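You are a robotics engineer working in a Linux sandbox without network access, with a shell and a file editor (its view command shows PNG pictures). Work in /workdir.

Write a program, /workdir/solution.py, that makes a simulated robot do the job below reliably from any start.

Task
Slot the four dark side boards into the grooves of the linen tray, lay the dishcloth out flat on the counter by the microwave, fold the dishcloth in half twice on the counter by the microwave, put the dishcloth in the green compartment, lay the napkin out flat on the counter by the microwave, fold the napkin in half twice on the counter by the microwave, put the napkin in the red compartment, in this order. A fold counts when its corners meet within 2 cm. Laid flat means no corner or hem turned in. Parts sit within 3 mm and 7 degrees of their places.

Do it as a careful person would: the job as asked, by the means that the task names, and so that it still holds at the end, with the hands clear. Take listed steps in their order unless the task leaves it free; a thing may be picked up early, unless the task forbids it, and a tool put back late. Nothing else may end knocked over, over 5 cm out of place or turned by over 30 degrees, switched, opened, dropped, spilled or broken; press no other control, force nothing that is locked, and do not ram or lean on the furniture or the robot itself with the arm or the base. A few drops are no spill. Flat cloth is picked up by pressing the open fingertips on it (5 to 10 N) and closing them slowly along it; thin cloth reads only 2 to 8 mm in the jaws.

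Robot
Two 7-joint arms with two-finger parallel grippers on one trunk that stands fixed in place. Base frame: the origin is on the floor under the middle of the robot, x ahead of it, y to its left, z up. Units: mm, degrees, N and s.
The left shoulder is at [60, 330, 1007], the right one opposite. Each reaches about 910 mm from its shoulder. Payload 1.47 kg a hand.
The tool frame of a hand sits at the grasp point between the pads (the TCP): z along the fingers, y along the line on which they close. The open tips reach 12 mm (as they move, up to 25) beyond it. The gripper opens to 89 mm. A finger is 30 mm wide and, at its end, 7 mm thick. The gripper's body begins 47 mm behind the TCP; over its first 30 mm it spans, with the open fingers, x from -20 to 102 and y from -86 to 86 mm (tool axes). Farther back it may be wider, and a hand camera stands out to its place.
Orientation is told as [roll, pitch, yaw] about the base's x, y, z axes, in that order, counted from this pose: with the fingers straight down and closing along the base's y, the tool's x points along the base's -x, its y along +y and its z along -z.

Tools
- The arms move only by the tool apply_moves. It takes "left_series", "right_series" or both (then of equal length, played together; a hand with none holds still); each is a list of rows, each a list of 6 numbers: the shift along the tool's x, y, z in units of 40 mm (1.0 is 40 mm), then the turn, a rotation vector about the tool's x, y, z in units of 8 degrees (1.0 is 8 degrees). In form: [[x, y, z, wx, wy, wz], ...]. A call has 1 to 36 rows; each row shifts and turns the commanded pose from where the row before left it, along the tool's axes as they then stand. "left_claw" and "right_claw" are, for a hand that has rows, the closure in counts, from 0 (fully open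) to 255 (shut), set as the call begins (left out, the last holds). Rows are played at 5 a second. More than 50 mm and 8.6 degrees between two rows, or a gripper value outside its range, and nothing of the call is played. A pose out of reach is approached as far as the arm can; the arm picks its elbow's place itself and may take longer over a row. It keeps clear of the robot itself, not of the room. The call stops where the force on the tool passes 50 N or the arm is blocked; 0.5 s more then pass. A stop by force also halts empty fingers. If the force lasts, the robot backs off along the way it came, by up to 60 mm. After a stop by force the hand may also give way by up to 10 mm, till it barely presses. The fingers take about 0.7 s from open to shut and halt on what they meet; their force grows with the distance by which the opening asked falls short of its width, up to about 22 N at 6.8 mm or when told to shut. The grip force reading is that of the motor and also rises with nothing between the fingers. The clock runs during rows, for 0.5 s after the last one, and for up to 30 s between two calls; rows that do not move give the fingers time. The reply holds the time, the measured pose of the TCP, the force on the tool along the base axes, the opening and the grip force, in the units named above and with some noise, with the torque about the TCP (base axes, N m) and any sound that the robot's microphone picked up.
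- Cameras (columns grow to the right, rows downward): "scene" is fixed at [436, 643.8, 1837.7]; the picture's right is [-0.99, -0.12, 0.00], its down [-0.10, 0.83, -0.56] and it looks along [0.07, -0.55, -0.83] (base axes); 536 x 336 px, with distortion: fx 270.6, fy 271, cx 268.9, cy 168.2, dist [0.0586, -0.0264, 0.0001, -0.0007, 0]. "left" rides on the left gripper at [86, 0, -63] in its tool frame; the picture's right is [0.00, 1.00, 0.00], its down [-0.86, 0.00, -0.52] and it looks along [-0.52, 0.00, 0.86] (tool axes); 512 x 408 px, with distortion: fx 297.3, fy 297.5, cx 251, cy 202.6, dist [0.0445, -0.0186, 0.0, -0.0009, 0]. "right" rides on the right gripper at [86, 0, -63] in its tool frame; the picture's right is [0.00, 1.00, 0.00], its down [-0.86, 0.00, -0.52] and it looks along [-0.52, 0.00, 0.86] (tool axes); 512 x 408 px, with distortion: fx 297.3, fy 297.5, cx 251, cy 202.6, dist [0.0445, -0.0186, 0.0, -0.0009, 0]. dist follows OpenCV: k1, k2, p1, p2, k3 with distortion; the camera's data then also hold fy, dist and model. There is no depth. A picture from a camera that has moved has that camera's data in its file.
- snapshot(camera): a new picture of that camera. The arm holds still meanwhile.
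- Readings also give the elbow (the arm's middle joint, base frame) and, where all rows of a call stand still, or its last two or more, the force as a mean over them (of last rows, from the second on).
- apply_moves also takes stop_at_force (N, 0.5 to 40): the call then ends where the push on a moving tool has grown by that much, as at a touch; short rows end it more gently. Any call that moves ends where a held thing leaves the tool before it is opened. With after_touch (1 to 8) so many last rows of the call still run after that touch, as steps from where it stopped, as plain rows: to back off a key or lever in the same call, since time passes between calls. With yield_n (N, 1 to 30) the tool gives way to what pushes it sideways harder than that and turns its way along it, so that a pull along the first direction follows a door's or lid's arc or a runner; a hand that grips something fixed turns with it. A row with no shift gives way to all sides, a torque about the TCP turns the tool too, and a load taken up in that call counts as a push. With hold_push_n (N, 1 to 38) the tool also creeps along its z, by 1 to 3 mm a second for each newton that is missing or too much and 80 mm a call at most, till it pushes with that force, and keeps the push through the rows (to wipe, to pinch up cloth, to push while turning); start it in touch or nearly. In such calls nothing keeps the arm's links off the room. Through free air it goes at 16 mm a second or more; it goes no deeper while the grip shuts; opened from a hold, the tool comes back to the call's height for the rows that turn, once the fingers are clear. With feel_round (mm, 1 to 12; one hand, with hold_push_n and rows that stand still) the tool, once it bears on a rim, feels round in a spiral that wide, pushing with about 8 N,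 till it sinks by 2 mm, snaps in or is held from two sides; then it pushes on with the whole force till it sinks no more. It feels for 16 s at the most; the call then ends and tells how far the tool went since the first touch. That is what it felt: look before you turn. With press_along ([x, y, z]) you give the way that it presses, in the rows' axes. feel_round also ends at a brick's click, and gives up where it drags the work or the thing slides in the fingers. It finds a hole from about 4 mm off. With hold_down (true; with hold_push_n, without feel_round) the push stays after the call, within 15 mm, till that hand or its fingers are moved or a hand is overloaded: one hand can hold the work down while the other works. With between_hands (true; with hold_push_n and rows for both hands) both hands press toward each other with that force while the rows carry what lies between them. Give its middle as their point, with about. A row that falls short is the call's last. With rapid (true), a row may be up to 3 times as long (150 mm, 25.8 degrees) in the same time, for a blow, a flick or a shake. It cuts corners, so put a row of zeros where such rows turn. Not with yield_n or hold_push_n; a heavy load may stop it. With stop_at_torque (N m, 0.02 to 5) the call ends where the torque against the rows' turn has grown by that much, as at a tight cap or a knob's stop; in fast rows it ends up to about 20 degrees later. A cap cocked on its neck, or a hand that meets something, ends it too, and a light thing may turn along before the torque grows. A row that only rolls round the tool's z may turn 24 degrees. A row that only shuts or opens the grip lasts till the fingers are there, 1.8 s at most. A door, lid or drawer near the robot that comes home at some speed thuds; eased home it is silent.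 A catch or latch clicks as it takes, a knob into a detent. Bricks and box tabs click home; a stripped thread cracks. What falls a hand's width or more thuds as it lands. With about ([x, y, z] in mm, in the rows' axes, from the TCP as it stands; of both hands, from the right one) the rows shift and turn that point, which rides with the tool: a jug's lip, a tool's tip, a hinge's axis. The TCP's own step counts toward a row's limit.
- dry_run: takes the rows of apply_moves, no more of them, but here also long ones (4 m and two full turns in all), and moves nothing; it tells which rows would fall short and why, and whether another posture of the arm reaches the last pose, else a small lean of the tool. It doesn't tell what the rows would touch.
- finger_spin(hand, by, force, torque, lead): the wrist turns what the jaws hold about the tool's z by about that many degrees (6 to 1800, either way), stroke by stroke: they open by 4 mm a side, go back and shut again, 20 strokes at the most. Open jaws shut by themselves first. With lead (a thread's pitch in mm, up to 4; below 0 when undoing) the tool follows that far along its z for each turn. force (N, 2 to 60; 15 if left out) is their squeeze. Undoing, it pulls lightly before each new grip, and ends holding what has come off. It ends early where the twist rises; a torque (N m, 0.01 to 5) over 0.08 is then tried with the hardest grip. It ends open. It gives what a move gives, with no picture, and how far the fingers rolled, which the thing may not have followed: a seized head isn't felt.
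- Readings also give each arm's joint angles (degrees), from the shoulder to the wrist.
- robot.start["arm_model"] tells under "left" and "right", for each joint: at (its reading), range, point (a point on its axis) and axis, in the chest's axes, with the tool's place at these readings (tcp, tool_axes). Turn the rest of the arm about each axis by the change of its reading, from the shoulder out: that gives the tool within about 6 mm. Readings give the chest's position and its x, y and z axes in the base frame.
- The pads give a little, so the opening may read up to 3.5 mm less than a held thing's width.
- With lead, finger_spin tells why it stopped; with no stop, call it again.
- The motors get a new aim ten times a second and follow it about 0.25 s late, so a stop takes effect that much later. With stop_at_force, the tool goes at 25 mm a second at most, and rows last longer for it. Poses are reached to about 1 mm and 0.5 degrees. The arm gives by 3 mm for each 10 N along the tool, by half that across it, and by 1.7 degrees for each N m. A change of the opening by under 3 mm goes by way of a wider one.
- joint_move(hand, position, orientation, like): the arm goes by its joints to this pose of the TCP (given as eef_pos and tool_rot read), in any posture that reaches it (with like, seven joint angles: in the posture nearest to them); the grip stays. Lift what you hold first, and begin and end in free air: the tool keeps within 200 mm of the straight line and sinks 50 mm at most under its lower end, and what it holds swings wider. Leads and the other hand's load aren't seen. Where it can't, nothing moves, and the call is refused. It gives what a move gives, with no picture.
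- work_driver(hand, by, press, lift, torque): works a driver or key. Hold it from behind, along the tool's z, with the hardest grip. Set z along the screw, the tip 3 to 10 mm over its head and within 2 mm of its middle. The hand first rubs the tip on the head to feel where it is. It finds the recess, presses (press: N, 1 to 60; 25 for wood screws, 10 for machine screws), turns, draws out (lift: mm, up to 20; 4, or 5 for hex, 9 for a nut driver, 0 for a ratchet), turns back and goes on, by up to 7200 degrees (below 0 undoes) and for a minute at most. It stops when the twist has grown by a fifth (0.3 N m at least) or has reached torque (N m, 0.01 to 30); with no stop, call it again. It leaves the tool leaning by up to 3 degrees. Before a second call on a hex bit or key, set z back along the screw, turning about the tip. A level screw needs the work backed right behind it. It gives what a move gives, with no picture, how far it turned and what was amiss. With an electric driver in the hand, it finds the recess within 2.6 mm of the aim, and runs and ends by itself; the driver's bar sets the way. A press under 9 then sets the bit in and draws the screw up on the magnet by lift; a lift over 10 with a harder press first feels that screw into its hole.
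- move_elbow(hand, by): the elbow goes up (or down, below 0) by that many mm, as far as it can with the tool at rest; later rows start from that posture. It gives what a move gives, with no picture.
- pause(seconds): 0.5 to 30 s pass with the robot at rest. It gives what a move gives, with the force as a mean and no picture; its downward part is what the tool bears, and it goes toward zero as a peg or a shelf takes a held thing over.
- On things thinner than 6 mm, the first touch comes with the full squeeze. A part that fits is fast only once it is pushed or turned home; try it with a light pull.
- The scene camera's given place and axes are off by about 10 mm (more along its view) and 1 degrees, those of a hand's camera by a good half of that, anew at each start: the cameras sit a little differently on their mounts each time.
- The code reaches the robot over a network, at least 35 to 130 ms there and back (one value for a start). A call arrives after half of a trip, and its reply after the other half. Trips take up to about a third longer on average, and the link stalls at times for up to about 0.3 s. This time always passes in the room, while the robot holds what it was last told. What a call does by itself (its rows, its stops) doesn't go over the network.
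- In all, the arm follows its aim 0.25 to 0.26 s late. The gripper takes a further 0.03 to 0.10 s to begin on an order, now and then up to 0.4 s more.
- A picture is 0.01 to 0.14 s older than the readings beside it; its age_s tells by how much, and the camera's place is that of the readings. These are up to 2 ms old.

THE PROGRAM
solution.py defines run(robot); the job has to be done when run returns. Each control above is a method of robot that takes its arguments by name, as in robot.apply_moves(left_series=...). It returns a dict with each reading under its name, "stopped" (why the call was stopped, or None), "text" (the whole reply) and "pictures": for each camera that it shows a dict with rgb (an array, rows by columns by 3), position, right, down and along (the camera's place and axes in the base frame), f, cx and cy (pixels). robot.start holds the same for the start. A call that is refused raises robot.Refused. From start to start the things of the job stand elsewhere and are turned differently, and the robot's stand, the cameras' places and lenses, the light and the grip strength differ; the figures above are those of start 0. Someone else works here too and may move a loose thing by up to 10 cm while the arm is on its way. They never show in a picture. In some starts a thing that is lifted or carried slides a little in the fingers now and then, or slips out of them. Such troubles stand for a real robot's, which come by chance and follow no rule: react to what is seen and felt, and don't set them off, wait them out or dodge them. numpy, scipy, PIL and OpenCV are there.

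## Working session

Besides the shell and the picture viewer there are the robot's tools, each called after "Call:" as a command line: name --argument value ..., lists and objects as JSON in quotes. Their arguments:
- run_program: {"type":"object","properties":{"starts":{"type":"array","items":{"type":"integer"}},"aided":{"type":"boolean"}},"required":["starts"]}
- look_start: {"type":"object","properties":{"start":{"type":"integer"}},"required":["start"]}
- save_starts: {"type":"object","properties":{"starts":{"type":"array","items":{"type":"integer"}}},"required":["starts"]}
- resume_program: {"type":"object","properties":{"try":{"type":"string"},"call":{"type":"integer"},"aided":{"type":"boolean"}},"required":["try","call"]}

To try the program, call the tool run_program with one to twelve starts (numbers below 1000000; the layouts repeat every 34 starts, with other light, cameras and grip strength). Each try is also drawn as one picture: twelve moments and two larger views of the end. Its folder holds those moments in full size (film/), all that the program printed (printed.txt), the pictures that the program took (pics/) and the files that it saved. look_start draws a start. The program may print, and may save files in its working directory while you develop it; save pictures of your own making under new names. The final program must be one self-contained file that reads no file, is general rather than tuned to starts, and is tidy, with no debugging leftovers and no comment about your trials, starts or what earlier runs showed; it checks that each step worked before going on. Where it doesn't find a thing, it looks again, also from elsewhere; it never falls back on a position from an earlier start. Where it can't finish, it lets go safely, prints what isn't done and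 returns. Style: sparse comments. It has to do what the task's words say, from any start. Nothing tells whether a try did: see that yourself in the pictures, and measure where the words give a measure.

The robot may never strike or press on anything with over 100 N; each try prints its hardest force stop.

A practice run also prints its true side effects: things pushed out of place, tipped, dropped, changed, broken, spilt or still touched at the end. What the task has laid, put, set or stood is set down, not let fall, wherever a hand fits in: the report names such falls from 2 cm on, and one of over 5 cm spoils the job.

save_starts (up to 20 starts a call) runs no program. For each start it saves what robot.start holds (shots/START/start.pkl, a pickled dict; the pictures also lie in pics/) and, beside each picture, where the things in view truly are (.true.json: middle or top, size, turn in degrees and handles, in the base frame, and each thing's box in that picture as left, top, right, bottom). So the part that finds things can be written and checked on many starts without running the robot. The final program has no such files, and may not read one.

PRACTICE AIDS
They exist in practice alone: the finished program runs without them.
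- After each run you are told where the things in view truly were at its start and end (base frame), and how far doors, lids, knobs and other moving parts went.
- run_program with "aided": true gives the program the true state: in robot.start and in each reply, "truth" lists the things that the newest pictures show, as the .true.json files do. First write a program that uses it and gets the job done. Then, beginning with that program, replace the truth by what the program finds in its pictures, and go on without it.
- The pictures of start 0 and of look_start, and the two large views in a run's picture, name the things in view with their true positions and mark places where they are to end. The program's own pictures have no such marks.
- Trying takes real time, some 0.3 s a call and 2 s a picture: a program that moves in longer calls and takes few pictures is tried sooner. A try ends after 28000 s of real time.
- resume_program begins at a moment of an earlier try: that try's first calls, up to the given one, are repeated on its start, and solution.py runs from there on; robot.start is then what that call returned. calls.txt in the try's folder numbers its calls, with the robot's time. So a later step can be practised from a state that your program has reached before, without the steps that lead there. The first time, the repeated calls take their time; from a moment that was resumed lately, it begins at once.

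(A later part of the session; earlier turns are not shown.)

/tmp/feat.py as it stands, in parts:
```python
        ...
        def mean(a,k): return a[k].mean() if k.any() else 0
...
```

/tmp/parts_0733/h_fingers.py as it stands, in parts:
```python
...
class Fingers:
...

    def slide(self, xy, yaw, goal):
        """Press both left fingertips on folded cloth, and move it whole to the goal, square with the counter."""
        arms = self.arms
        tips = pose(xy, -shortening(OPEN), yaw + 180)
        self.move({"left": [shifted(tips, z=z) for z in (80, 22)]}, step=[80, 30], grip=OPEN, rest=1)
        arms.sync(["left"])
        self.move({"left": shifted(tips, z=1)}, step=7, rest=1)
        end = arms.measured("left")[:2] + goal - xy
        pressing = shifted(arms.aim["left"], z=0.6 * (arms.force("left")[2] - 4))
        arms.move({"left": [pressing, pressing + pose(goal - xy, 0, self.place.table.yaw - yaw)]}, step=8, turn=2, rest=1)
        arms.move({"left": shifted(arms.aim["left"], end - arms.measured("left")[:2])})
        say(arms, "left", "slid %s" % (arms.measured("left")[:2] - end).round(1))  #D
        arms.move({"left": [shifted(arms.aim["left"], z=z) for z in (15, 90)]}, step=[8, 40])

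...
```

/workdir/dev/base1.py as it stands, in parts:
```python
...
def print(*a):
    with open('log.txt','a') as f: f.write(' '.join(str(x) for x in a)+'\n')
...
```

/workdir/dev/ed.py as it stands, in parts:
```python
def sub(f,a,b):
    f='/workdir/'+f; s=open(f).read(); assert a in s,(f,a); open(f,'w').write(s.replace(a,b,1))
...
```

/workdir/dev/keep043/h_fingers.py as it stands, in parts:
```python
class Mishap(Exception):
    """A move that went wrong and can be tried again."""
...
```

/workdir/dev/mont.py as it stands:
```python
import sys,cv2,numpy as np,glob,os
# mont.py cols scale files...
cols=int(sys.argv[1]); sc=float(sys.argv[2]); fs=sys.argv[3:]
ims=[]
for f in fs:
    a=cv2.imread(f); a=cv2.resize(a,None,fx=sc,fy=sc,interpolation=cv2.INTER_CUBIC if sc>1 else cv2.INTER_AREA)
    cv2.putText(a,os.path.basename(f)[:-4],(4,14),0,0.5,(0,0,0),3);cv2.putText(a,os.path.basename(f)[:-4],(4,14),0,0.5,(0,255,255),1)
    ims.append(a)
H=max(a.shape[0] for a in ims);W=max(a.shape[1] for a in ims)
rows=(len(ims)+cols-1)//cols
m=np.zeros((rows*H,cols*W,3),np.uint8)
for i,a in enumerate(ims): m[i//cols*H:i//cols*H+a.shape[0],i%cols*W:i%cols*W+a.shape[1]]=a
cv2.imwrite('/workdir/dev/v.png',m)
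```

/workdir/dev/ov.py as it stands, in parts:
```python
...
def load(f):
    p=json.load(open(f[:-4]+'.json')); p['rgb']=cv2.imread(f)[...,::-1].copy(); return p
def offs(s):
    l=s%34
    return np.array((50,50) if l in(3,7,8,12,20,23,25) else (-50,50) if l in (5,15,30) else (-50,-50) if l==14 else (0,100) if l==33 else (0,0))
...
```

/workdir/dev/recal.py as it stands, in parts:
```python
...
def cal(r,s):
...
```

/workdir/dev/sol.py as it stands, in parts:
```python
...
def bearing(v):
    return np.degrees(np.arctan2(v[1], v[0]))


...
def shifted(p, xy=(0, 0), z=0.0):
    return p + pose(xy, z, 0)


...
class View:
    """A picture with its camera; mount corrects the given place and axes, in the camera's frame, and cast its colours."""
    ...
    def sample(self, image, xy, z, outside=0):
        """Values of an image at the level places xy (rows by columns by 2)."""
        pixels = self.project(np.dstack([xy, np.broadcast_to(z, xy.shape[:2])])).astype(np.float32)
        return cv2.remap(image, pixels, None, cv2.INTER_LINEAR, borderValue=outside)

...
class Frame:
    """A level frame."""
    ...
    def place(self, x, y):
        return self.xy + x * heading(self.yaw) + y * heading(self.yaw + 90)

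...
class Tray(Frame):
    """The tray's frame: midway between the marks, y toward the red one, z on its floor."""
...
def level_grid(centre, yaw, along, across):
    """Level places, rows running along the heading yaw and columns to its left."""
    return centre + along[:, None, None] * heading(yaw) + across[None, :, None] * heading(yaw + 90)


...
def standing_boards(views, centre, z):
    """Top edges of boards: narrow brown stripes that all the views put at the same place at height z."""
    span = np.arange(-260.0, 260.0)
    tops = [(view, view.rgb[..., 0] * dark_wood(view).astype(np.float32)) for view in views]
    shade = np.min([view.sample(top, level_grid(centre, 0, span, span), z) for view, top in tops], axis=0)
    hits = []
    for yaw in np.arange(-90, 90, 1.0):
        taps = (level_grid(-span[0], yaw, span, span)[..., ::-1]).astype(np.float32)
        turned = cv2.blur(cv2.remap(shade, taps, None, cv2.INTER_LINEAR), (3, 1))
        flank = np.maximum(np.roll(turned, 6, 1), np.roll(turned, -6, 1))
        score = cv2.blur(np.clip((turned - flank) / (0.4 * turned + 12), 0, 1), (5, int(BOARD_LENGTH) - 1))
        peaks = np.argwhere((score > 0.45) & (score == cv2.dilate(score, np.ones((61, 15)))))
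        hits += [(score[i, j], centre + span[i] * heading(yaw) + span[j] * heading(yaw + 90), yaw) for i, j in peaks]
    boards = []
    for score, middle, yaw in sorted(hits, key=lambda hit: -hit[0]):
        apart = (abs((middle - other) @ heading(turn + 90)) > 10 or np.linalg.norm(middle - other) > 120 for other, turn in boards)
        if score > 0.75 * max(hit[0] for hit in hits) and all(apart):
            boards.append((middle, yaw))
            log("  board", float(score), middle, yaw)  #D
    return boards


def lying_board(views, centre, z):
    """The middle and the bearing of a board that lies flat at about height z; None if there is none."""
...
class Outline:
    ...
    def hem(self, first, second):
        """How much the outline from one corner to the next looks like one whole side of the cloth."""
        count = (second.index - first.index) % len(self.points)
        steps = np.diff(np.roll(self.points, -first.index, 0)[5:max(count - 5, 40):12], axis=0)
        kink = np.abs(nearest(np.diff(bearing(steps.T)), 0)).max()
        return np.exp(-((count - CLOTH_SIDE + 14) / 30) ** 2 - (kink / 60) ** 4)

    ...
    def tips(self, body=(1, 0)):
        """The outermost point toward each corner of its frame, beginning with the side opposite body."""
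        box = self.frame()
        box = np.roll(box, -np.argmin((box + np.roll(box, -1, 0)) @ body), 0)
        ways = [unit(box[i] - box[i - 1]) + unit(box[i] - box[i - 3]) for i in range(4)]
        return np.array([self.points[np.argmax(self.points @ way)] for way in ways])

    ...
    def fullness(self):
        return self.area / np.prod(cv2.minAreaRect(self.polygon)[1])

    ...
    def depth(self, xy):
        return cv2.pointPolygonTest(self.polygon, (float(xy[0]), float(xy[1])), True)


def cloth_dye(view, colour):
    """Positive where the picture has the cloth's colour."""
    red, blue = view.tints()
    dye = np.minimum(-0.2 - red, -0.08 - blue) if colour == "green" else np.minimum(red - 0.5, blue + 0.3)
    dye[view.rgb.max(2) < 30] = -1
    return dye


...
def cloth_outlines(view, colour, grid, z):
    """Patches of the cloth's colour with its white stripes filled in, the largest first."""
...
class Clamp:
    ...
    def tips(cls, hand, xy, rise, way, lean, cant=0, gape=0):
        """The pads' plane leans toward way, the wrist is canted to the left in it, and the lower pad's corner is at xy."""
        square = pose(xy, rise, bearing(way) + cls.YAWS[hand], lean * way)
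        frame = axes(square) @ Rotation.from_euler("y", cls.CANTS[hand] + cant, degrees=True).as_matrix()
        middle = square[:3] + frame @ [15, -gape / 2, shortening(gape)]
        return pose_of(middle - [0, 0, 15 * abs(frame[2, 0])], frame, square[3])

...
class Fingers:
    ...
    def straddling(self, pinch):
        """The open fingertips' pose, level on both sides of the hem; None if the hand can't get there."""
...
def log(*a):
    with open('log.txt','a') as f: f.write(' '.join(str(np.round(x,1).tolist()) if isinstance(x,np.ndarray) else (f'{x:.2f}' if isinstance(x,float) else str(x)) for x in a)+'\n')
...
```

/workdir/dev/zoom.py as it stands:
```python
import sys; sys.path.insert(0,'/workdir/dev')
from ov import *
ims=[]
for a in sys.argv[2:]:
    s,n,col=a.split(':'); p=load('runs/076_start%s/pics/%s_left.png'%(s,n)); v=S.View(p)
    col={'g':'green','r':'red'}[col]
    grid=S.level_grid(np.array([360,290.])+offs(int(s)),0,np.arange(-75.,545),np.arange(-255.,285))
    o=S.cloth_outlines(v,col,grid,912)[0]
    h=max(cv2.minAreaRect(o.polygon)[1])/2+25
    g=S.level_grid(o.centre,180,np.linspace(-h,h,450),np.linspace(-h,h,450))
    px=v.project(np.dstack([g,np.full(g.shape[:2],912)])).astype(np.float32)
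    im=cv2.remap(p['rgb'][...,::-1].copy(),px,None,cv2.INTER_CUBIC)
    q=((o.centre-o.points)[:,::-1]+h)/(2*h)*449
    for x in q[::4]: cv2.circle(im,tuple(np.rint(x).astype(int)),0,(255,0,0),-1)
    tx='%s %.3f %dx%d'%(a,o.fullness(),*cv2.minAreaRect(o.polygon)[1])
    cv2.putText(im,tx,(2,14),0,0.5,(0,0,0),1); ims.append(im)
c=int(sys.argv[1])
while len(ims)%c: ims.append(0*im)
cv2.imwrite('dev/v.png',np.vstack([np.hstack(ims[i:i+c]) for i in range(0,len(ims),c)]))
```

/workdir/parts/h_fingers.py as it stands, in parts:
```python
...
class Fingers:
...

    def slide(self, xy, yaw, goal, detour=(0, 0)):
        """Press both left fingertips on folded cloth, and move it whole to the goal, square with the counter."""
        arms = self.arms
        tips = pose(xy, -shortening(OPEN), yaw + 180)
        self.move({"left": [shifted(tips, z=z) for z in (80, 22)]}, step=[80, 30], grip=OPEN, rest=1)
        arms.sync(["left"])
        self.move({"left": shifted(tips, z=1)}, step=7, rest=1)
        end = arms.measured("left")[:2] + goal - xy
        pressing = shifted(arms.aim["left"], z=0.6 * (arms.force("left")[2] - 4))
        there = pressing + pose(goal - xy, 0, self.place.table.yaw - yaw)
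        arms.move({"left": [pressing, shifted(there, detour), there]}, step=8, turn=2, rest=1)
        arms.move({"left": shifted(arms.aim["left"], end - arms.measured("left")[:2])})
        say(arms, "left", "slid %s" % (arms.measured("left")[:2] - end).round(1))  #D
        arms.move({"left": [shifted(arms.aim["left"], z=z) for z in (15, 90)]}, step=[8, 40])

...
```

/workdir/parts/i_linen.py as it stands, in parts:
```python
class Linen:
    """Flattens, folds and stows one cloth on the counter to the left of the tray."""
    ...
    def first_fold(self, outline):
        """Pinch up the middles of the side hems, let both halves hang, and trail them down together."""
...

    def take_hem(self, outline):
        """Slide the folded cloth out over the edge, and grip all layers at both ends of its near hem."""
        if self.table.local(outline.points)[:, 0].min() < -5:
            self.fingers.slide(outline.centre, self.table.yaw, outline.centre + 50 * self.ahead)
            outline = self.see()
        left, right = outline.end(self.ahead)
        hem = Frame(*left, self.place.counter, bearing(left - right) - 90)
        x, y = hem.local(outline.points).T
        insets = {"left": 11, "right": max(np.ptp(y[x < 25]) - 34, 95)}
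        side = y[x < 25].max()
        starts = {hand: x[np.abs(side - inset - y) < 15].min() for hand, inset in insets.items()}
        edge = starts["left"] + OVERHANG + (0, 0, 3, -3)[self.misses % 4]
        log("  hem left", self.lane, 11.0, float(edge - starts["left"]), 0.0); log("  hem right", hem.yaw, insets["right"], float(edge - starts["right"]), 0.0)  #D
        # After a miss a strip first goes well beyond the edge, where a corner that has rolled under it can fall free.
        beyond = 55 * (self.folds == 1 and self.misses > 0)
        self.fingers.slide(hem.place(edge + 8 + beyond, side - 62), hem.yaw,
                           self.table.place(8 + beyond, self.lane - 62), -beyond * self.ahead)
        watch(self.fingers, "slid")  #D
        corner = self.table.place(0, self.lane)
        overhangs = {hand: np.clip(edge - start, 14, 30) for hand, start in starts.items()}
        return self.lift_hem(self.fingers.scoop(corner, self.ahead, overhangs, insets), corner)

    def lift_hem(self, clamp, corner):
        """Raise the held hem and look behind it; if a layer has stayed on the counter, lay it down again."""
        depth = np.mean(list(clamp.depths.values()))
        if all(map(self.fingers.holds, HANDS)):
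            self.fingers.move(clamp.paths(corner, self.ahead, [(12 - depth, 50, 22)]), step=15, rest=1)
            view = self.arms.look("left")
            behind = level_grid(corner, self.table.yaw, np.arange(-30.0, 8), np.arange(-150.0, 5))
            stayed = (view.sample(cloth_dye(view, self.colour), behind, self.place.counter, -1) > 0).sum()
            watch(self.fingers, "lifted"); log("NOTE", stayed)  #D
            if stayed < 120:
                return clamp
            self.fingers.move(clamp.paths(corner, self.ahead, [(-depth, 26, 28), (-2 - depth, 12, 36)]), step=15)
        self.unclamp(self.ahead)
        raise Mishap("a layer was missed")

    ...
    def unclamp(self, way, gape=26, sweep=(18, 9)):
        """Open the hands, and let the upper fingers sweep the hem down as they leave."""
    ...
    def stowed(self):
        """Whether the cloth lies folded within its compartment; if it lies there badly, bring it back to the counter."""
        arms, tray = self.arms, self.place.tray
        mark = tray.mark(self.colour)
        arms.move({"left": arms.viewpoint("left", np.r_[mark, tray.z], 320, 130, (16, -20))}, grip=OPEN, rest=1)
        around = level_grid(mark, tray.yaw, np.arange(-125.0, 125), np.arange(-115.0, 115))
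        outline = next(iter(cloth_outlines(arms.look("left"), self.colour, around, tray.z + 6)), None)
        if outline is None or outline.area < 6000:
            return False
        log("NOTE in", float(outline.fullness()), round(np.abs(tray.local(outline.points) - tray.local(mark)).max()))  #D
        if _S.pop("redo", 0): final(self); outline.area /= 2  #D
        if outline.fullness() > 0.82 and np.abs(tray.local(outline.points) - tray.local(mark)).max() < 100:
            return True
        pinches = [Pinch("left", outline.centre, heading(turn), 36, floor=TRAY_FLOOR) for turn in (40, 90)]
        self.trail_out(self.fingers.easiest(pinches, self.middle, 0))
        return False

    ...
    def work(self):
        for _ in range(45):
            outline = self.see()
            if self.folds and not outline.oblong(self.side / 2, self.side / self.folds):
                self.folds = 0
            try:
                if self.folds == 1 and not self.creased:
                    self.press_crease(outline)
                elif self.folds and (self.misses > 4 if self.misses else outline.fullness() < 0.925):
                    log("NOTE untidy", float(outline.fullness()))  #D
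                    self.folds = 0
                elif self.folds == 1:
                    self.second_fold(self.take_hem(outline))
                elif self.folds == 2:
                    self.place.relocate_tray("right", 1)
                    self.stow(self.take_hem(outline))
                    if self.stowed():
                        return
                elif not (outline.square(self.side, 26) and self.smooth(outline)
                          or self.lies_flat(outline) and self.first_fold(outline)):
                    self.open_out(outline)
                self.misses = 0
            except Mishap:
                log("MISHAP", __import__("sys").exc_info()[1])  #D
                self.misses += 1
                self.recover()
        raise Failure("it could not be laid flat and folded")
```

View /workdir/dev/v.png

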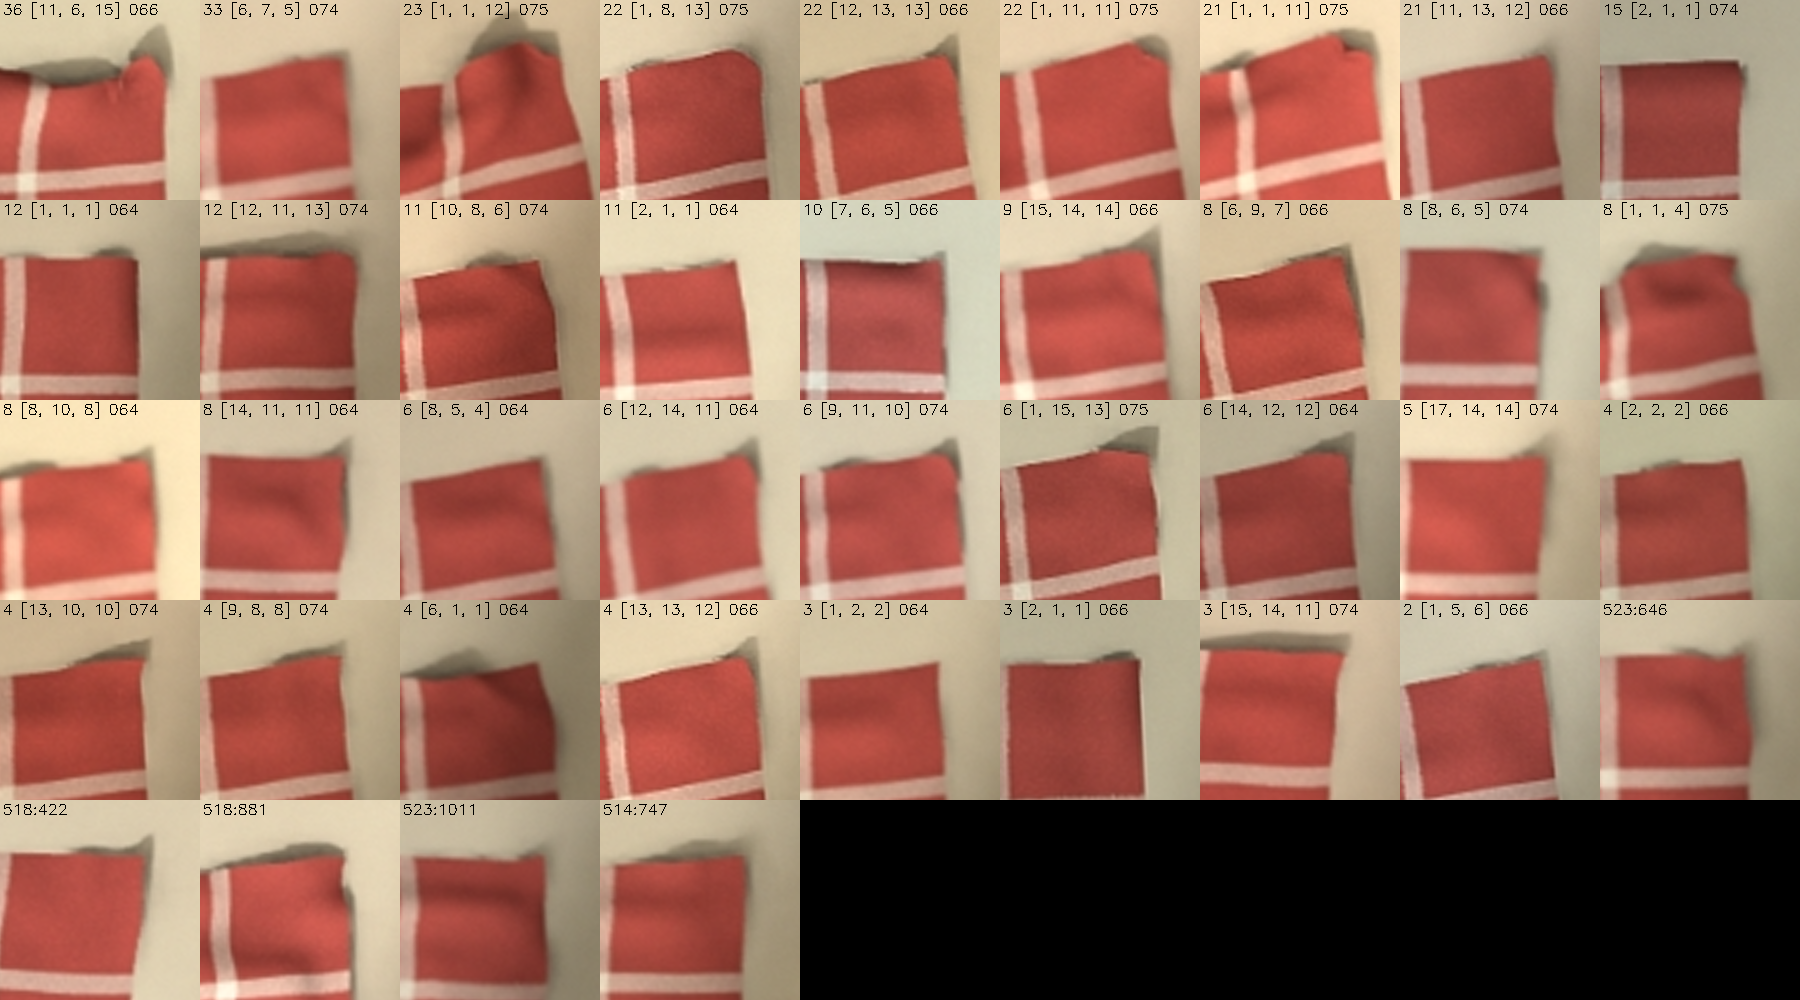

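```bash
cd /workdir && cat > dev/mine4.py <<'E'
import glob,re,ast,numpy as np
out=[]
for f in sorted(glob.glob('runs/0[67]*/log.txt')):
    if int(f[5:8])<63: continue
    L=open(f).read().splitlines()
    for i,l in enumerate(L):
        if l.startswith('  ends'):
            ends=np.array(ast.literal_eval(l[7:]))
            sh=[x for x in L[i:i+5] if x.startswith('shut')]
            se=[x for x in L[i:i+16] if x.startswith('see#')][:2]
            if len(sh)<2 or len(se)<2 or 'GAP2' not in se[1]: continue
            P=[np.array(ast.literal_eval(re.search(r'\[.*?\]',x).group())) for x in sh[:2]]
            c=np.array(ast.literal_eval(re.search(r'\[\[.*?\]\]',se[1]).group()))
            b=np.array(ast.literal_eval(re.search(r'\[\[.*?\]\]',[x for x in L[:i] if x.startswith('see#')][-1]).group()))
            ix=lambda x,y:np.argmax(b[:,:2]@(x,y))
            body=np.degrees(np.arctan2(*(ends[0]-ends[1])[::-1]))-90
            out.append((np.linalg.norm(P[1][4:]),(P[1][3]-body)%180-90,ends[1],(c[ix(-1,-1)]-c[ix(1,-1)])[:2],(c[ix(-1,1)]-c[ix(1,1)])[:2],body,f[5:18]))
for o in sorted(out,key=lambda o:-o[0])[:34]: print('lean %2.0f skew %3.0f'%o[:2],o[2].round(),'near',o[3],'far',o[4],'body %.0f'%o[5],o[6])
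E
python3 dev/mine4.py; cat > dev/chk.py <<'E'
import sys; sys.path.insert(0,'/workdir/dev')
from recal import *
class A(S.Arms):
    def __init__(s): s.shoulder={'left':np.array([60,330,1007.]),'right':np.array([60,-330,1007.])}
class P: pass
for s,n,col in ((518,422,'red'),(518,881,'red'),(518,239,'green'),(522,243,'green')):
    c=cal('076',s); v=S.View(load('runs/076_start%s/pics/%s_left.png'%(s,n)),*c['left'][1:])
    o=S.cloth_outlines(v,col,S.level_grid(np.array([360,290.])+offs(s),0,np.arange(-75.,545),np.arange(-255.,285)),912)[0]
    p=P(); p.arms=A(); p.counter=910; p.tray=S.Tray(*((502,-145)+offs(s)),926,0); p.table=S.Frame(*((360,290)+offs(s)),910,0)
    L=S.Linen(p,col)
    def pinch(ps,press):
        for q in ps: print(s,n,q.hand,q.xy.round(),round(S.bearing(q.way)),L.fingers.straddling(q).round())
        raise StopIteration
    L.fingers.pinch=pinch
    try: L.first_fold(o)
    except StopIteration: pass
    print(o.tips().round().tolist())
E
python3 dev/chk.py
```

```text
lean 28 skew   0 [609. 206.] near [-5 -2] far [-8  1] body -0 066_start318/
lean 24 skew  -0 [610. 169.] near [-3  3] far [-1  6] body 7 075_start7/lo
lean 24 skew   0 [606. 175.] near [5 2] far [-11 -11] body 5 066_start309/
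lean 23 skew  -0 [597. 186.] near [12  8] far [3 5] body 3 066_start309/
lean 22 skew  -0 [562. 217.] near [-13  16] far [1 3] body 8 075_start67/l
lean 21 skew  -0 [593. 185.] near [10  2] far [2 1] body 3 066_start309/
lean 21 skew  -0 [602. 170.] near [0 3] far [0 2] body 4 074_start415/
lean 19 skew  -0 [591. 183.] near [2 7] far [-1  1] body -0 064_start114/
lean 19 skew   0 [590. 182.] near [-14 -21] far [-19   5] body -0 063_start7/lo
lean 18 skew   0 [581. 193.] near [6 3] far [3 6] body -4 074_start415/
lean 18 skew  -0 [584. 192.] near [-6  5] far [-9  2] body -4 064_start105/
lean 18 skew  -0 [623. 139.] near [2 1] far [3 3] body -3 074_start411/
lean 18 skew   0 [614. 150.] near [-19  30] far [2 1] body -0 066_start313/
lean 18 skew  -0 [539. 227.] near [-6 -3] far [-8  3] body 0 064_start135/
lean 18 skew   0 [581. 185.] near [-4  1] far [-6  1] body -2 066_start313/
lean 18 skew  -0 [582. 183.] near [0 2] far [-6  3] body -1 074_start433/
lean 17 skew   0 [535. 237.] near [2 1] far [-11   2] body -3 064_start135/
lean 17 skew  -0 [534. 232.] near [ 2 -7] far [-1  1] body -0 074_start441/
lean 16 skew  -1 [590. 166.] near [-2  2] far [-6  2] body 2 064_start122/
lean 16 skew  -0 [582. 178.] near [-2  1] far [-4  3] body -2 074_start411/
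lean 16 skew   0 [592. 163.] near [ 1 -3] far [3 4] body 2 064_start122/
lean 16 skew  -0 [579. 176.] near [ 4 -3] far [6 2] body -1 066_start318/
lean 15 skew   0 [579. 178.] near [-7 -2] far [-5  3] body -1 074_start433/
lean 15 skew  -0 [532. 225.] near [2 2] far [6 5] body -2 066_start339/
lean 15 skew   0 [536. 221.] near [-3  3] far [-4  2] body 0 066_start339/
lean 13 skew  -0 [525. 217.] near [0 2] far [-4  1] body -1 063_start67/l
lean 12 skew  -0 [526. 217.] near [ 8 -4] far [3 4] body 0 074_start441/
lean  3 skew  -0 [572. 125.] near [11  1] far [4 5] body 4 064_start123/
lean  1 skew  -0 [536. 150.] near [4 1] far [ 0 -6] body -6 064_start118/
lean  1 skew  -0 [566. 105.] near [-17  13] far [-1  5] body 9 075_start35/l
lean  1 skew  -0 [561. 125.] near [1 7] far [1 5] body 7 075_start22/l
lean  1 skew  -1 [500. 184.] near [-1  2] far [-3  2] body -0 064_start132/
lean  1 skew  -0 [572. 117.] near [3 5] far [2 0] body 8 064_start118/
lean  1 skew  -0 [523. 164.] near [-3  3] far [-4  3] body 9 066_start311/
518 422 left [622. 476.] -7 [622. 476.   0. 263.   0.   0.]
518 422 right [593. 229.] -7 [593. 229.   0. -97.   3.  23.]
[[482.0, 504.0], [450.0, 224.0], [737.0, 196.0], [761.0, 479.0]]
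518 881 left [579. 420.] 1 [579. 420.   0. 271.   0.   0.]
518 881 right [585. 174.] 1 [585. 174.   0. -89.  -0.  13.]
[[439.0, 443.0], [446.0, 160.0], [731.0, 161.0], [724.0, 441.0]]
518 239 left [593. 440.] -3 [593. 440.   0. 267.   0.   0.]
518 239 right [581. 196.] -3 [581. 196.   0. -93.   1.  15.]
[[459.0, 463.0], [443.0, 185.0], [724.0, 177.0], [735.0, 450.0]]
522 243 left [585. 434.] -1 [585. 434.   0. 269.   0.   0.]
522 243 right [583. 192.] -1 [583. 192.   0. -91.   0.  15.]
[[449.0, 451.0], [445.0, 175.0], [725.0, 179.0], [729.0, 448.0]]
```

```bash
cd /workdir && t(){ awk -v a=$2 -v b=$3 '$2>a && $2<b' runs/076_start$1/calls.txt | awk '{printf "%s(%.1f)%s ", $1,$2-p,($4=="snapshot")?"S":""; p=$2}'; echo; }; t 518 582 625; t 518 281 319; t 518 1318 1351; t 522 285 318; t 510 354 390;  t 510 403 450; t 514 439 487; t 510 198 231; grep -n "#D" parts/h_fingers.py; grep -h "rock\|tilt" runs/074*/log.txt | head -20; python3 dev/zoom.py 4 518:440:r 518:448:r 518:898:r 518:906:r; cp dev/v.png dev/v1.png; cd runs; python3 ../dev/mont.py 4 0.9 076_start510/pics/{336,340,666,669}_left.png 076_start523/pics/{274,278,1076,1110}_left.png
```

```text
373(583.7) 374(0.1)S 375(3.4) 376(1.4) 377(0.9) 378(0.7) 379(1.3) 380(5.7) 381(5.6) 382(1.3) 383(2.4) 384(3.4) 385(5.2) 386(1.5) 387(1.7) 388(1.7) 389(1.8) 390(2.4) 391(0.1)S 
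203(282.2) 204(0.1)S 205(3.2) 206(1.5) 207(0.8) 208(1.2) 209(1.0) 210(1.0) 211(5.6) 212(3.1) 213(4.2) 214(5.0) 215(1.4) 216(1.5) 217(1.6) 218(2.6) 219(2.4) 220(0.1)S 
817(1319.4) 818(0.1)S 819(3.1) 820(1.4) 821(0.8) 822(1.6) 823(1.3) 824(1.2) 825(0.8) 826(2.2) 827(3.4) 828(5.1) 829(1.6) 830(1.5) 831(1.7) 832(2.6) 833(2.5) 834(0.1)S 
207(286.0) 208(0.1)S 209(3.4) 210(1.4) 211(0.8) 212(1.2) 213(0.9) 214(1.0) 215(1.6) 216(2.4) 217(3.4) 218(5.4) 219(1.3) 220(1.6) 221(1.6) 222(2.5) 223(2.4) 224(0.1)S 
256(355.4) 257(0.1)S 258(3.3) 259(1.4) 260(1.2) 261(1.0) 262(1.0) 263(5.6) 264(2.2) 265(3.4) 266(4.8) 267(1.5) 268(1.5) 269(1.5) 270(2.6) 271(2.4) 272(0.1)S 
279(404.6) 280(0.0)S 281(2.4) 282(1.4) 283(2.4) 284(0.8) 285(1.4) 286(4.1) 287(1.8) 288(2.3) 289(1.0) 290(1.2) 291(1.5) 292(1.2) 293(1.6) 294(0.1)S 295(8.1) 296(2.0) 297(0.1)S 298(2.8) 299(0.9) 300(3.2) 301(0.8) 302(1.9) 303(2.2) 304(0.1)S 
288(439.1) 289(1.7) 290(0.1)S 291(3.2) 292(1.4) 293(0.8) 294(0.8) 295(1.3) 296(1.3) 297(1.3) 298(1.2) 299(3.8) 300(7.8) 301(2.8) 302(4.7) 303(1.6) 304(1.4) 305(0.9) 306(3.2) 307(1.4) 308(1.5) 309(0.8) 310(2.6) 311(2.0) 312(0.0)S 
149(199.5) 150(0.1)S 151(3.3) 152(1.4) 153(0.8) 154(0.8) 155(0.8) 156(1.3) 157(0.9) 158(1.3) 159(1.4) 160(1.7) 161(1.5) 162(3.4) 163(4.2) 164(1.4) 165(1.4) 166(1.6) 167(1.6) 168(2.1) 169(0.1)S 
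169:        for hand in starts: say(arms, hand, "shut")  #D
199:        say(arms, "left", "slid %s" % (arms.measured("left")[:2] - end).round(1))  #D
222:        watch(self, "under")  #D
225:        watch(self, "raised")  #D
228:        watch(self, "shut")  #D
237:        log("  taut", float(line.length), [self.arms.width(h) for h in HANDS], [self.arms.force(h).round().tolist() for h in HANDS])  #D
250:        say(arms, "left", "pat")  #D
```

View /workdir/dev/v.png

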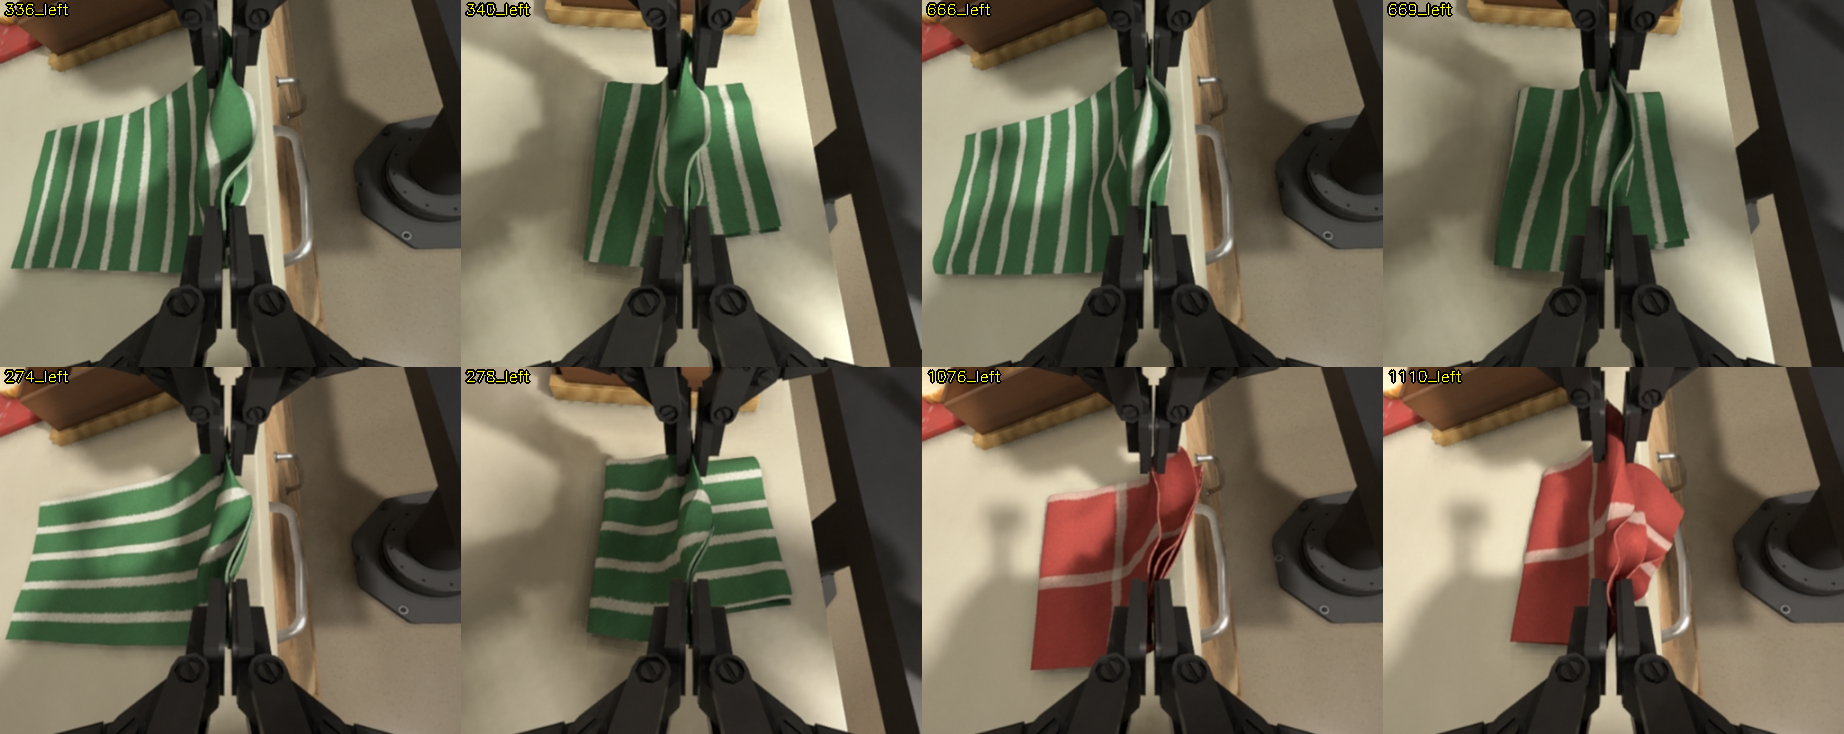

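```bash
cd /workdir && cat > dev/mine5.py <<'E'
import sys,pickle,re,ast; sys.path.insert(0,'/workdir/dev')
from ov import *
rows=[]
for d in sorted(glob.glob('runs/06[346]_*')+glob.glob('runs/07[45]_*')):
    L=open(d+'/log.txt').read().splitlines()
    hr=[l.split()[2:] for l in L if l.startswith('  hem right')]
    sh=[ast.literal_eval(re.search(r'(\]\]|None) (\[[-0-9., ]*\])',l).group(2)) for l in L if l.startswith('  w shut')]
    ks=[pickle.load(open(f,'rb')) for f in sorted(glob.glob(d+'/k*.pkl'))]
    sl=[i for i,k in enumerate(ks) if k['kind']=='slid']
    s=int(d.split('start')[1])
    for h,w,i in zip(hr,sh,sl):
        k=ks[i]; v=S.View(k['picture'],k['mount']); ex=360+offs(s)[0]
        y0=k['aim']['left'][1]+62-float(h[1])
        g=S.level_grid(np.array([ex,y0]),0,np.arange(-45.,0,.5),np.arange(-15.,15))
        m=v.sample(S.cloth_dye(v,k['colour']),g,912,-1)>0
        rowsd=np.flatnonzero(m.mean(1)>0.25); app=45-rowsd[0]/2 if len(rowsd) else 0
        lf=next((q for q in ks[i:i+4] if q['kind']=='lifted'),None)
        rows.append((w[1]/k['folds'],k['folds'],w,float(h[2]),app,d[5:],k['colour'][0],k['picture']['rgb'],lf and lf['picture']['rgb'],round(k['tray']['xy'][0]-ex,1)))
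rows.sort(key=lambda r:-r[0])
for r in rows[:12]+rows[-6:]: print(r[1:7],r[-1])
print(len(rows),'apparent-planned',np.percentile([r[4]-r[3] for r in rows],[5,25,50,75,95]),'planned',np.percentile([r[3] for r in rows],[5,50,95]))
sel=rows[:4]+rows[-2:]
cv2.imwrite('dev/v.png',cv2.resize(np.vstack([np.hstack([r[j] if r[j] is not None else 0*r[7] for r in sel]) for j in (7,8)])[...,::-1],None,fx=.62,fy=.62,interpolation=cv2.INTER_AREA))
E
python3 dev/mine5.py
```

```text
(1, [2.4, 11.1], 23.92, np.float64(2.5), '063_start67', 'g') 0.7
(1, [2.8, 10.0], 19.9, np.float64(15.0), '064_start118', 'g') -0.4
(1, [2.8, 9.9], 19.15, np.float64(23.5), '074_start433', 'g') -0.2
(1, [1.8, 9.5], 19.8, np.float64(9.0), '075_start67', 'r') 0.7
(1, [2.8, 9.0], 21.03, np.float64(13.0), '063_start35', 'g') 0.2
(1, [1.6, 8.9], 24.35, np.float64(14.5), '074_start409', 'r') 0.8
(1, [2.0, 8.6], 20.06, np.float64(9.0), '075_start35', 'r') 0.2
(1, [8.8, 7.9], 21.13, np.float64(14.0), '063_start67', 'g') 0.7
(1, [3.0, 6.2], 20.35, np.float64(7.0), '066_start322', 'g') -0.6
(2, [4.7, 12.3], 20.5, np.float64(20.5), '066_start307', 'g') -4.1
(2, [4.7, 12.0], 21.25, np.float64(17.0), '064_start129', 'g') 0.2
(2, [4.6, 11.8], 23.58, np.float64(21.5), '066_start307', 'g') -4.1
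(2, [3.2, 3.1], 20.86, np.float64(18.0), '074_start424', 'r') -0.4
(2, [2.3, 3.0], 18.48, np.float64(21.0), '064_start118', 'g') -0.4
(2, [4.2, 3.0], 20.15, np.float64(22.0), '074_start410', 'r') -0.7
(2, [4.3, 3.0], 19.95, np.float64(20.5), '074_start411', 'r') 0.4
(2, [4.8, 2.3], 20.0, np.float64(26.5), '074_start433', 'g') -0.2
(2, [3.2, 2.0], 19.99, np.float64(21.0), '074_start410', 'r') -0.7
156 apparent-planned [-9.22   -4.355  -1.08    1.3475  5.38  ] planned [18.7225 19.805  21.2275]
```

View /workdir/dev/v.png

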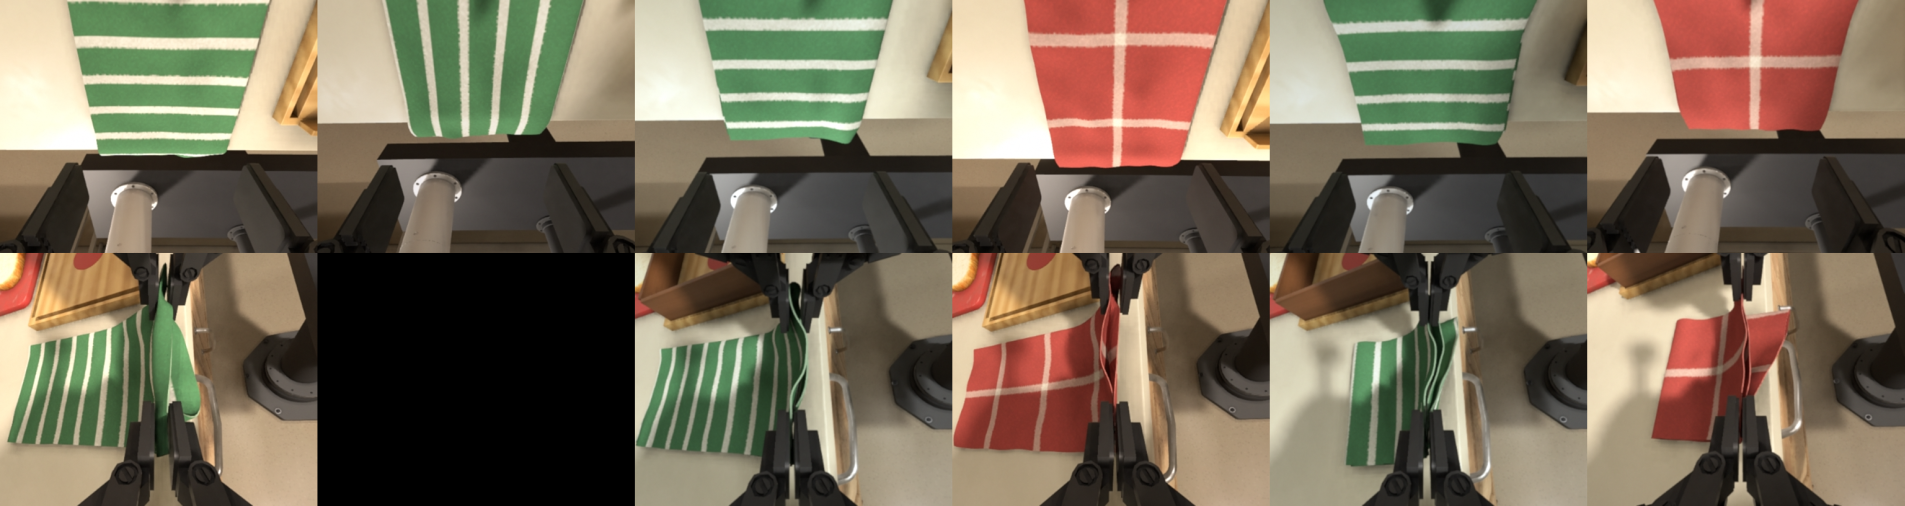

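```bash
cd /workdir && python3 - <<'E'
import sys; sys.path.insert(0,'dev')
from ed import *
f='parts/i_linen.py'
sub(f,'''(0, 0, 3, -3)[self.misses % 4]''','''(0, -3, -4, 2)[self.misses % 4]''')
sub(f,'''        # After a miss a strip first goes well beyond the edge, where a corner that has rolled under it can fall free.
        beyond = 55 * (self.folds == 1 and self.misses > 0)
        self.fingers.slide(hem.place(edge + 8 + beyond, side - 62), hem.yaw,
                           self.table.place(8 + beyond, self.lane - 62), -beyond * self.ahead)
''','''        self.fingers.slide(hem.place(edge + 8, side - 62), hem.yaw, self.table.place(8, self.lane - 62))
''')
sub(f,'''        self.unclamp(self.ahead)
        raise Mishap("a layer was missed")''','''        raise Mishap("a layer was missed")''')
sub(f,'''    def take_hem(self, outline):''','''    def corners_meet(self, outline):
        """Corners that miss each other by 2 cm cut a notch into the folded cloth's outline."""
        frame = outline.frame()
        ways = [self.left - self.ahead, self.left + self.ahead][:3 - self.folds]
        return all(outline.depth(frame[np.argmax(frame @ way)]) > -14 for way in ways)

    def take_hem(self, outline):''')
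sub(f,'''(self.misses > 4 if self.misses else outline.fullness() < 0.925)''','''(self.misses > 4 if self.misses else not self.corners_meet(outline))''')
sub(f,'for _ in range(45):','for _ in range(100):')
sub(f,'outline.fullness() > 0.82 and','outline.fullness() > 0.8 and')
f='parts/h_fingers.py'
sub(f,'def slide(self, xy, yaw, goal, detour=(0, 0)):','def slide(self, xy, yaw, goal):')
sub(f,'''[pressing, shifted(there, detour), there]}, step=8, turn=2, rest=1)''','''[pressing, there]}, step=8, turn=2, rest=2)''')
E
grep -n "def find_boards" -A22 parts/g_boards.py; grep -n "def fit(" -A22 parts/g_boards.py; grep -h "NOTE in" runs/0[67]*/log.txt | awk '{print $3}' | sort | uniq -c | tr '\n' ' '
cat > dev/chk2.py <<'E'
import sys; sys.path.insert(0,'/workdir/dev')
from recal import *
import inspect
exec(inspect.getsource(S.standing_boards).replace('boards.append((middle, yaw))','boards.append((middle, yaw)); print("   ",round(float(score),2),middle.round(),yaw)'),S.__dict__)
c=cal('076',525); V=lambda n:S.View(load('runs/076_start525/pics/%03d_right.png'%n),*c['right'][1:])
T=S.Tray(451,-95,926,0)
for n in (69,78,105): print(n,S.lying_board([V(n)],T.place(95,-98),932))
for a,b in ((33,35),(198,200)): print(a); S.standing_boards([V(a),V(b)],T.place(0,-290),969)
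E
python3 dev/chk2.py
```

```text
29:    def find_boards(self):
30-        arms, tray = self.arms, self.place.tray
31-        for spot in ((0, -290), (90, -330), (0, -420), (140, -150)):
32-            centre, views = tray.place(*spot), []
33-            for lean in (-10, 10):
34-                above = arms.viewpoint(self.HAND, np.r_[centre, self.top], 310, -180, (25, lean))
35-                arms.move({self.HAND: above}, grip=OPEN, rest=1)
36-                views.append(arms.look(self.HAND))
37-            boards = [(middle, yaw) for middle, yaw in standing_boards(views, centre, self.top)
38-                      if (np.abs(tray.local(middle)) > TRAY_HALF + 20).any()
39-                      and (not self.source or abs(nearest(yaw - self.source[1], 0, 180)) < 45)]
40-            self.fallen = self.disturbed and lying_board(views, centre, tray.z + BOARD_THICK)
41-            if boards or self.fallen:
42-                return sorted(boards, key=lambda board: np.linalg.norm(board[0] - tray.xy))
43-        raise Failure("no side board was found")
44-
45-    def fetch(self):
46-        arms, hand = self.arms, self.HAND
47-        for attempt in range(12):
48-            self.grasp = self.GRASP.copy()
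49-            self.waiting = self.waiting or self.find_boards()
50-            if self.fallen and (attempt % 3 == 2 or not self.waiting):
51-                self.waiting = []
233:    def fit(self, groove):
234-        for attempt in range(6):
235-            try:
236-                if not self.has_board():
237-                    self.fetch()
238-                if attempt or self.disturbed:
239-                    self.regrip(groove)
240-                middle, yaw = self.line_up(groove)
241-                self.slot(middle, yaw)
242-                return self.press_home(middle, yaw)
243-            except Mishap:
244-                log("MISHAP", __import__("sys").exc_info()[1])  #D
245-                self.disturbed |= not self.has_board()
246-                clear = self.arms.measured(self.HAND)
247-                clear[2] = self.top + self.CARRY + 10
248-                self.arms.move({self.HAND: clear}, step=20)
249-        raise Failure("a side board would not go into its groove")
250-
251-    def recover(self):
252-        """Put a board that is still held back where it stood."""
253-        arms, hand = self.arms, self.HAND
254-        if self.source and self.has_board():
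255-            arms.move({hand: self.holding(*self.source, self.CARRY)}, step=45, turn=14)
      2 0.91       1 0.92       6 0.93      20 0.94      25 0.95      14 0.96 Traceback (most recent call last):
  File "/workdir/dev/chk2.py", line 5, in <module>
    c=cal('076',525); V=lambda n:S.View(load('runs/076_start525/pics/%03d_right.png'%n),*c['right'][1:])
  File "/workdir/dev/recal.py", line 14, in cal
    v=S.View(load([f for f in fs if 'left' in f][6]),*out['left'][1:])
                  ~~~~~~~~~~~~~~~~~~~~~~~~~~~~~~^^^
IndexError: list index out of range
```

```bash
cd /workdir && sed -i "s/if 'left' in f\]\[6\])/if 'left' in f][:7][-1])/" dev/recal.py && python3 dev/chk2.py; for s in 510 514 516 518 519 520 521 522 523 525 527 528; do echo -n "$s $(stat -c %y runs/076_start$s/calls.txt | cut -c12-19) $(tail -1 runs/076_start$s/calls.txt | cut -d' ' -f2); "; done; echo; for f in runs/074*/log.txt; do grep " rt " $f | tail -1 | sed 's/.* t \([0-9.]*\) rt \([0-9]*\).*/\1:\2/' ; done | tr '\n' ' '; cat dev/mock.py | head -60
```

```text
69 (array([ 523.33959961, -189.89750671]), 86.46771240234375)
78 (array([ 523.48297119, -190.11901855]), 86.56636810302734)
105 (array([ 514.434021  , -195.95153809]), 87.39744567871094)
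33
    0.99 [ 441. -349.] -3.0
    0.97 [ 435. -450.] -3.0
    0.95 [ 435. -416.] -3.0
    0.95 [ 438. -382.] -3.0
198
    0.47 [ 563. -262.] 89.0
510 00:00:00 1415.4; 514 00:00:00 1211.1; 516 00:00:00 779.7; 518 00:00:00 1643.3; 519 00:00:00 710.4; 520 00:00:00 716.0; 521 00:00:00 688.3; 522 00:00:00 1352.9; 523 00:00:00 1839.0; 525 00:00:00 355.3; 527 00:00:00 655.0; 528 00:00:00 807.7; 
742.10:1866 732.80:1983 653.60:1655 730.10:1889 747.70:1855 651.20:1682 613.90:1517 718.70:1763 739.00:1946 612.40:1585 735.70:1916 706.00:1795 import sys,os,pickle,glob; sys.path.insert(0,'/workdir/dev'); os.makedirs('/tmp/mock',exist_ok=True); os.chdir('/tmp/mock'); os.system('rm -f /tmp/mock/*')
import sol; from sol import *
from lib import load
class Robot:
    class Refused(Exception): pass
    def __init__(s):
        s.start=pickle.load(open('/workdir/shots/3/start.pkl','rb')); s.r=dict(s.start); s.t=0; s.arms=None
        s.P={h:np.array(s.start[h+'_eef_pos']) for h in HANDS}; s.R={h:Rotation.from_euler('xyz',s.start[h+'_tool_rot'],degrees=True).as_matrix()@FINGERS_DOWN for h in HANDS}; s.yaw={}
    def apply_moves(s,**k):
        r=dict(s.r); a=s.arms
        for h in HANDS:
            s.yaw.setdefault(h,a.aim[h][3]); worst=0
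            for row in k.get(h+'_series',[]):
                row=np.array(row); m=3 if k.get('rapid') else 1
                assert np.linalg.norm(row[:3])*40<=50*m+.01 and np.linalg.norm(row[3:])*8<=8.6*m+.01,row
                s.P[h]=s.P[h]+s.R[h]@row[:3]*40; s.R[h]=s.R[h]@Rotation.from_rotvec(row[3:]*8,degrees=True).as_matrix()
                p=pose_of(s.P[h],s.R[h],s.yaw[h]); s.yaw[h]=p[3]; w=SIDE[h]*(p[3]-bearing(a.outward(h,p)))
                if (a.span(h,p)>ARM_SPAN+8 or abs(w-180)>175) and not worst: print('  reach',h,p.round(),round(a.span(h,p)),round(w)); worst=1
                r[h+'_joint angles']=[0]*6+[w-180]
            if h+'_claw' in k: r[h+'_grip_width']=max(3,OPEN*(1-k[h+'_claw']/255))
            r[h+'_eef_pos']=s.P[h].tolist(); r[h+'_tool_rot']=Rotation.from_matrix(s.R[h]@FINGERS_DOWN).as_euler('xyz',degrees=True).tolist()
            r[h+'_force']=[0,0,max(0,936-s.P[h][2])*1.3]
        s.t+=0.5+0.2*max(len(k.get(h+'_series',[])) for h in HANDS); r['clock']=s.t; r['stopped']=None; s.r=r; return r
    def joint_move(s,**k): return s.r
    def snapshot(s,camera): return dict(pictures={camera:s.pic},truth=[])
def setup(off=(50,50)):
    R=Robot(); w=Workplace(R); R.arms=w.arms; w.tray=Tray(505+off[0],-145+off[1],926,0); w.counter=910; w.table=Frame(*w.tray.place(-145,415),910,0); w.left_edge=230; w.find_table=lambda: w.table; w.arms.move({h:w.rest_pose(h) for h in HANDS}); return R,w
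def rect(c,yaw,a,b):
    k=[c+x*a/2*heading(yaw)+y*b/2*heading(yaw+90) for x,y in((-1,-1),(1,-1),(1,1),(-1,1))]
    return Outline(np.concatenate([np.linspace(k[i-1],k[i],int(np.linalg.norm(k[i]-k[i-1])),endpoint=False) for i in range(4)]),True,np.zeros((0,2)),1)
if __name__=='__main__':
  for off in ((0,0),(50,50),(0,100),(-50,-50),(-50,50)):
    R,w=setup(off); sol.cloth_dye0=sol.cloth_dye; c=Linen(w,'green'); T=w.tray; print(off)
    R.pic=load(sorted(glob.glob('/workdir/runs/033_start3/pics/*left.png'))[-1]); c.see()
    o=rect(c.middle,0,284,284)
    c.areas=[1]
    for worth,act,det in c.options(o):
        if worth>0.3:
            ok=act(*det); print(' ',act.__name__,[(d.xy-T.xy).round().tolist() for d in det[:2]],ok,w.arms.aim['right'].round() if ok else ''); c.see()
    c.drag(o.corners[0],1,1)
    _co=sol.cloth_outlines; sol.cloth_outlines=lambda *a:[rect(T.mark('green'),0,240,140)]; print('  stowed',c.stowed()); sol.cloth_outlines=_co; c.stowed=lambda:True
    F=w.table; seq=iter([o,o,o,rect(F.place(128,-78),0,286,144),rect(F.place(128,-78),0,286,144),rect(F.place(112,-78),3,144,144),rect(F.place(47,-78),3,144,144),o])
    c.see=lambda: next(seq); c.outlines=lambda h,k:[]; w.relocate_tray=lambda *a:0; c.shake_out(o.corners[0]); sol.judge=lambda c,o:True; c.work(); c.recover()
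  os.system('grep -E "MISHAP|SHORT" log.txt | cut -c1-100 | head')
```

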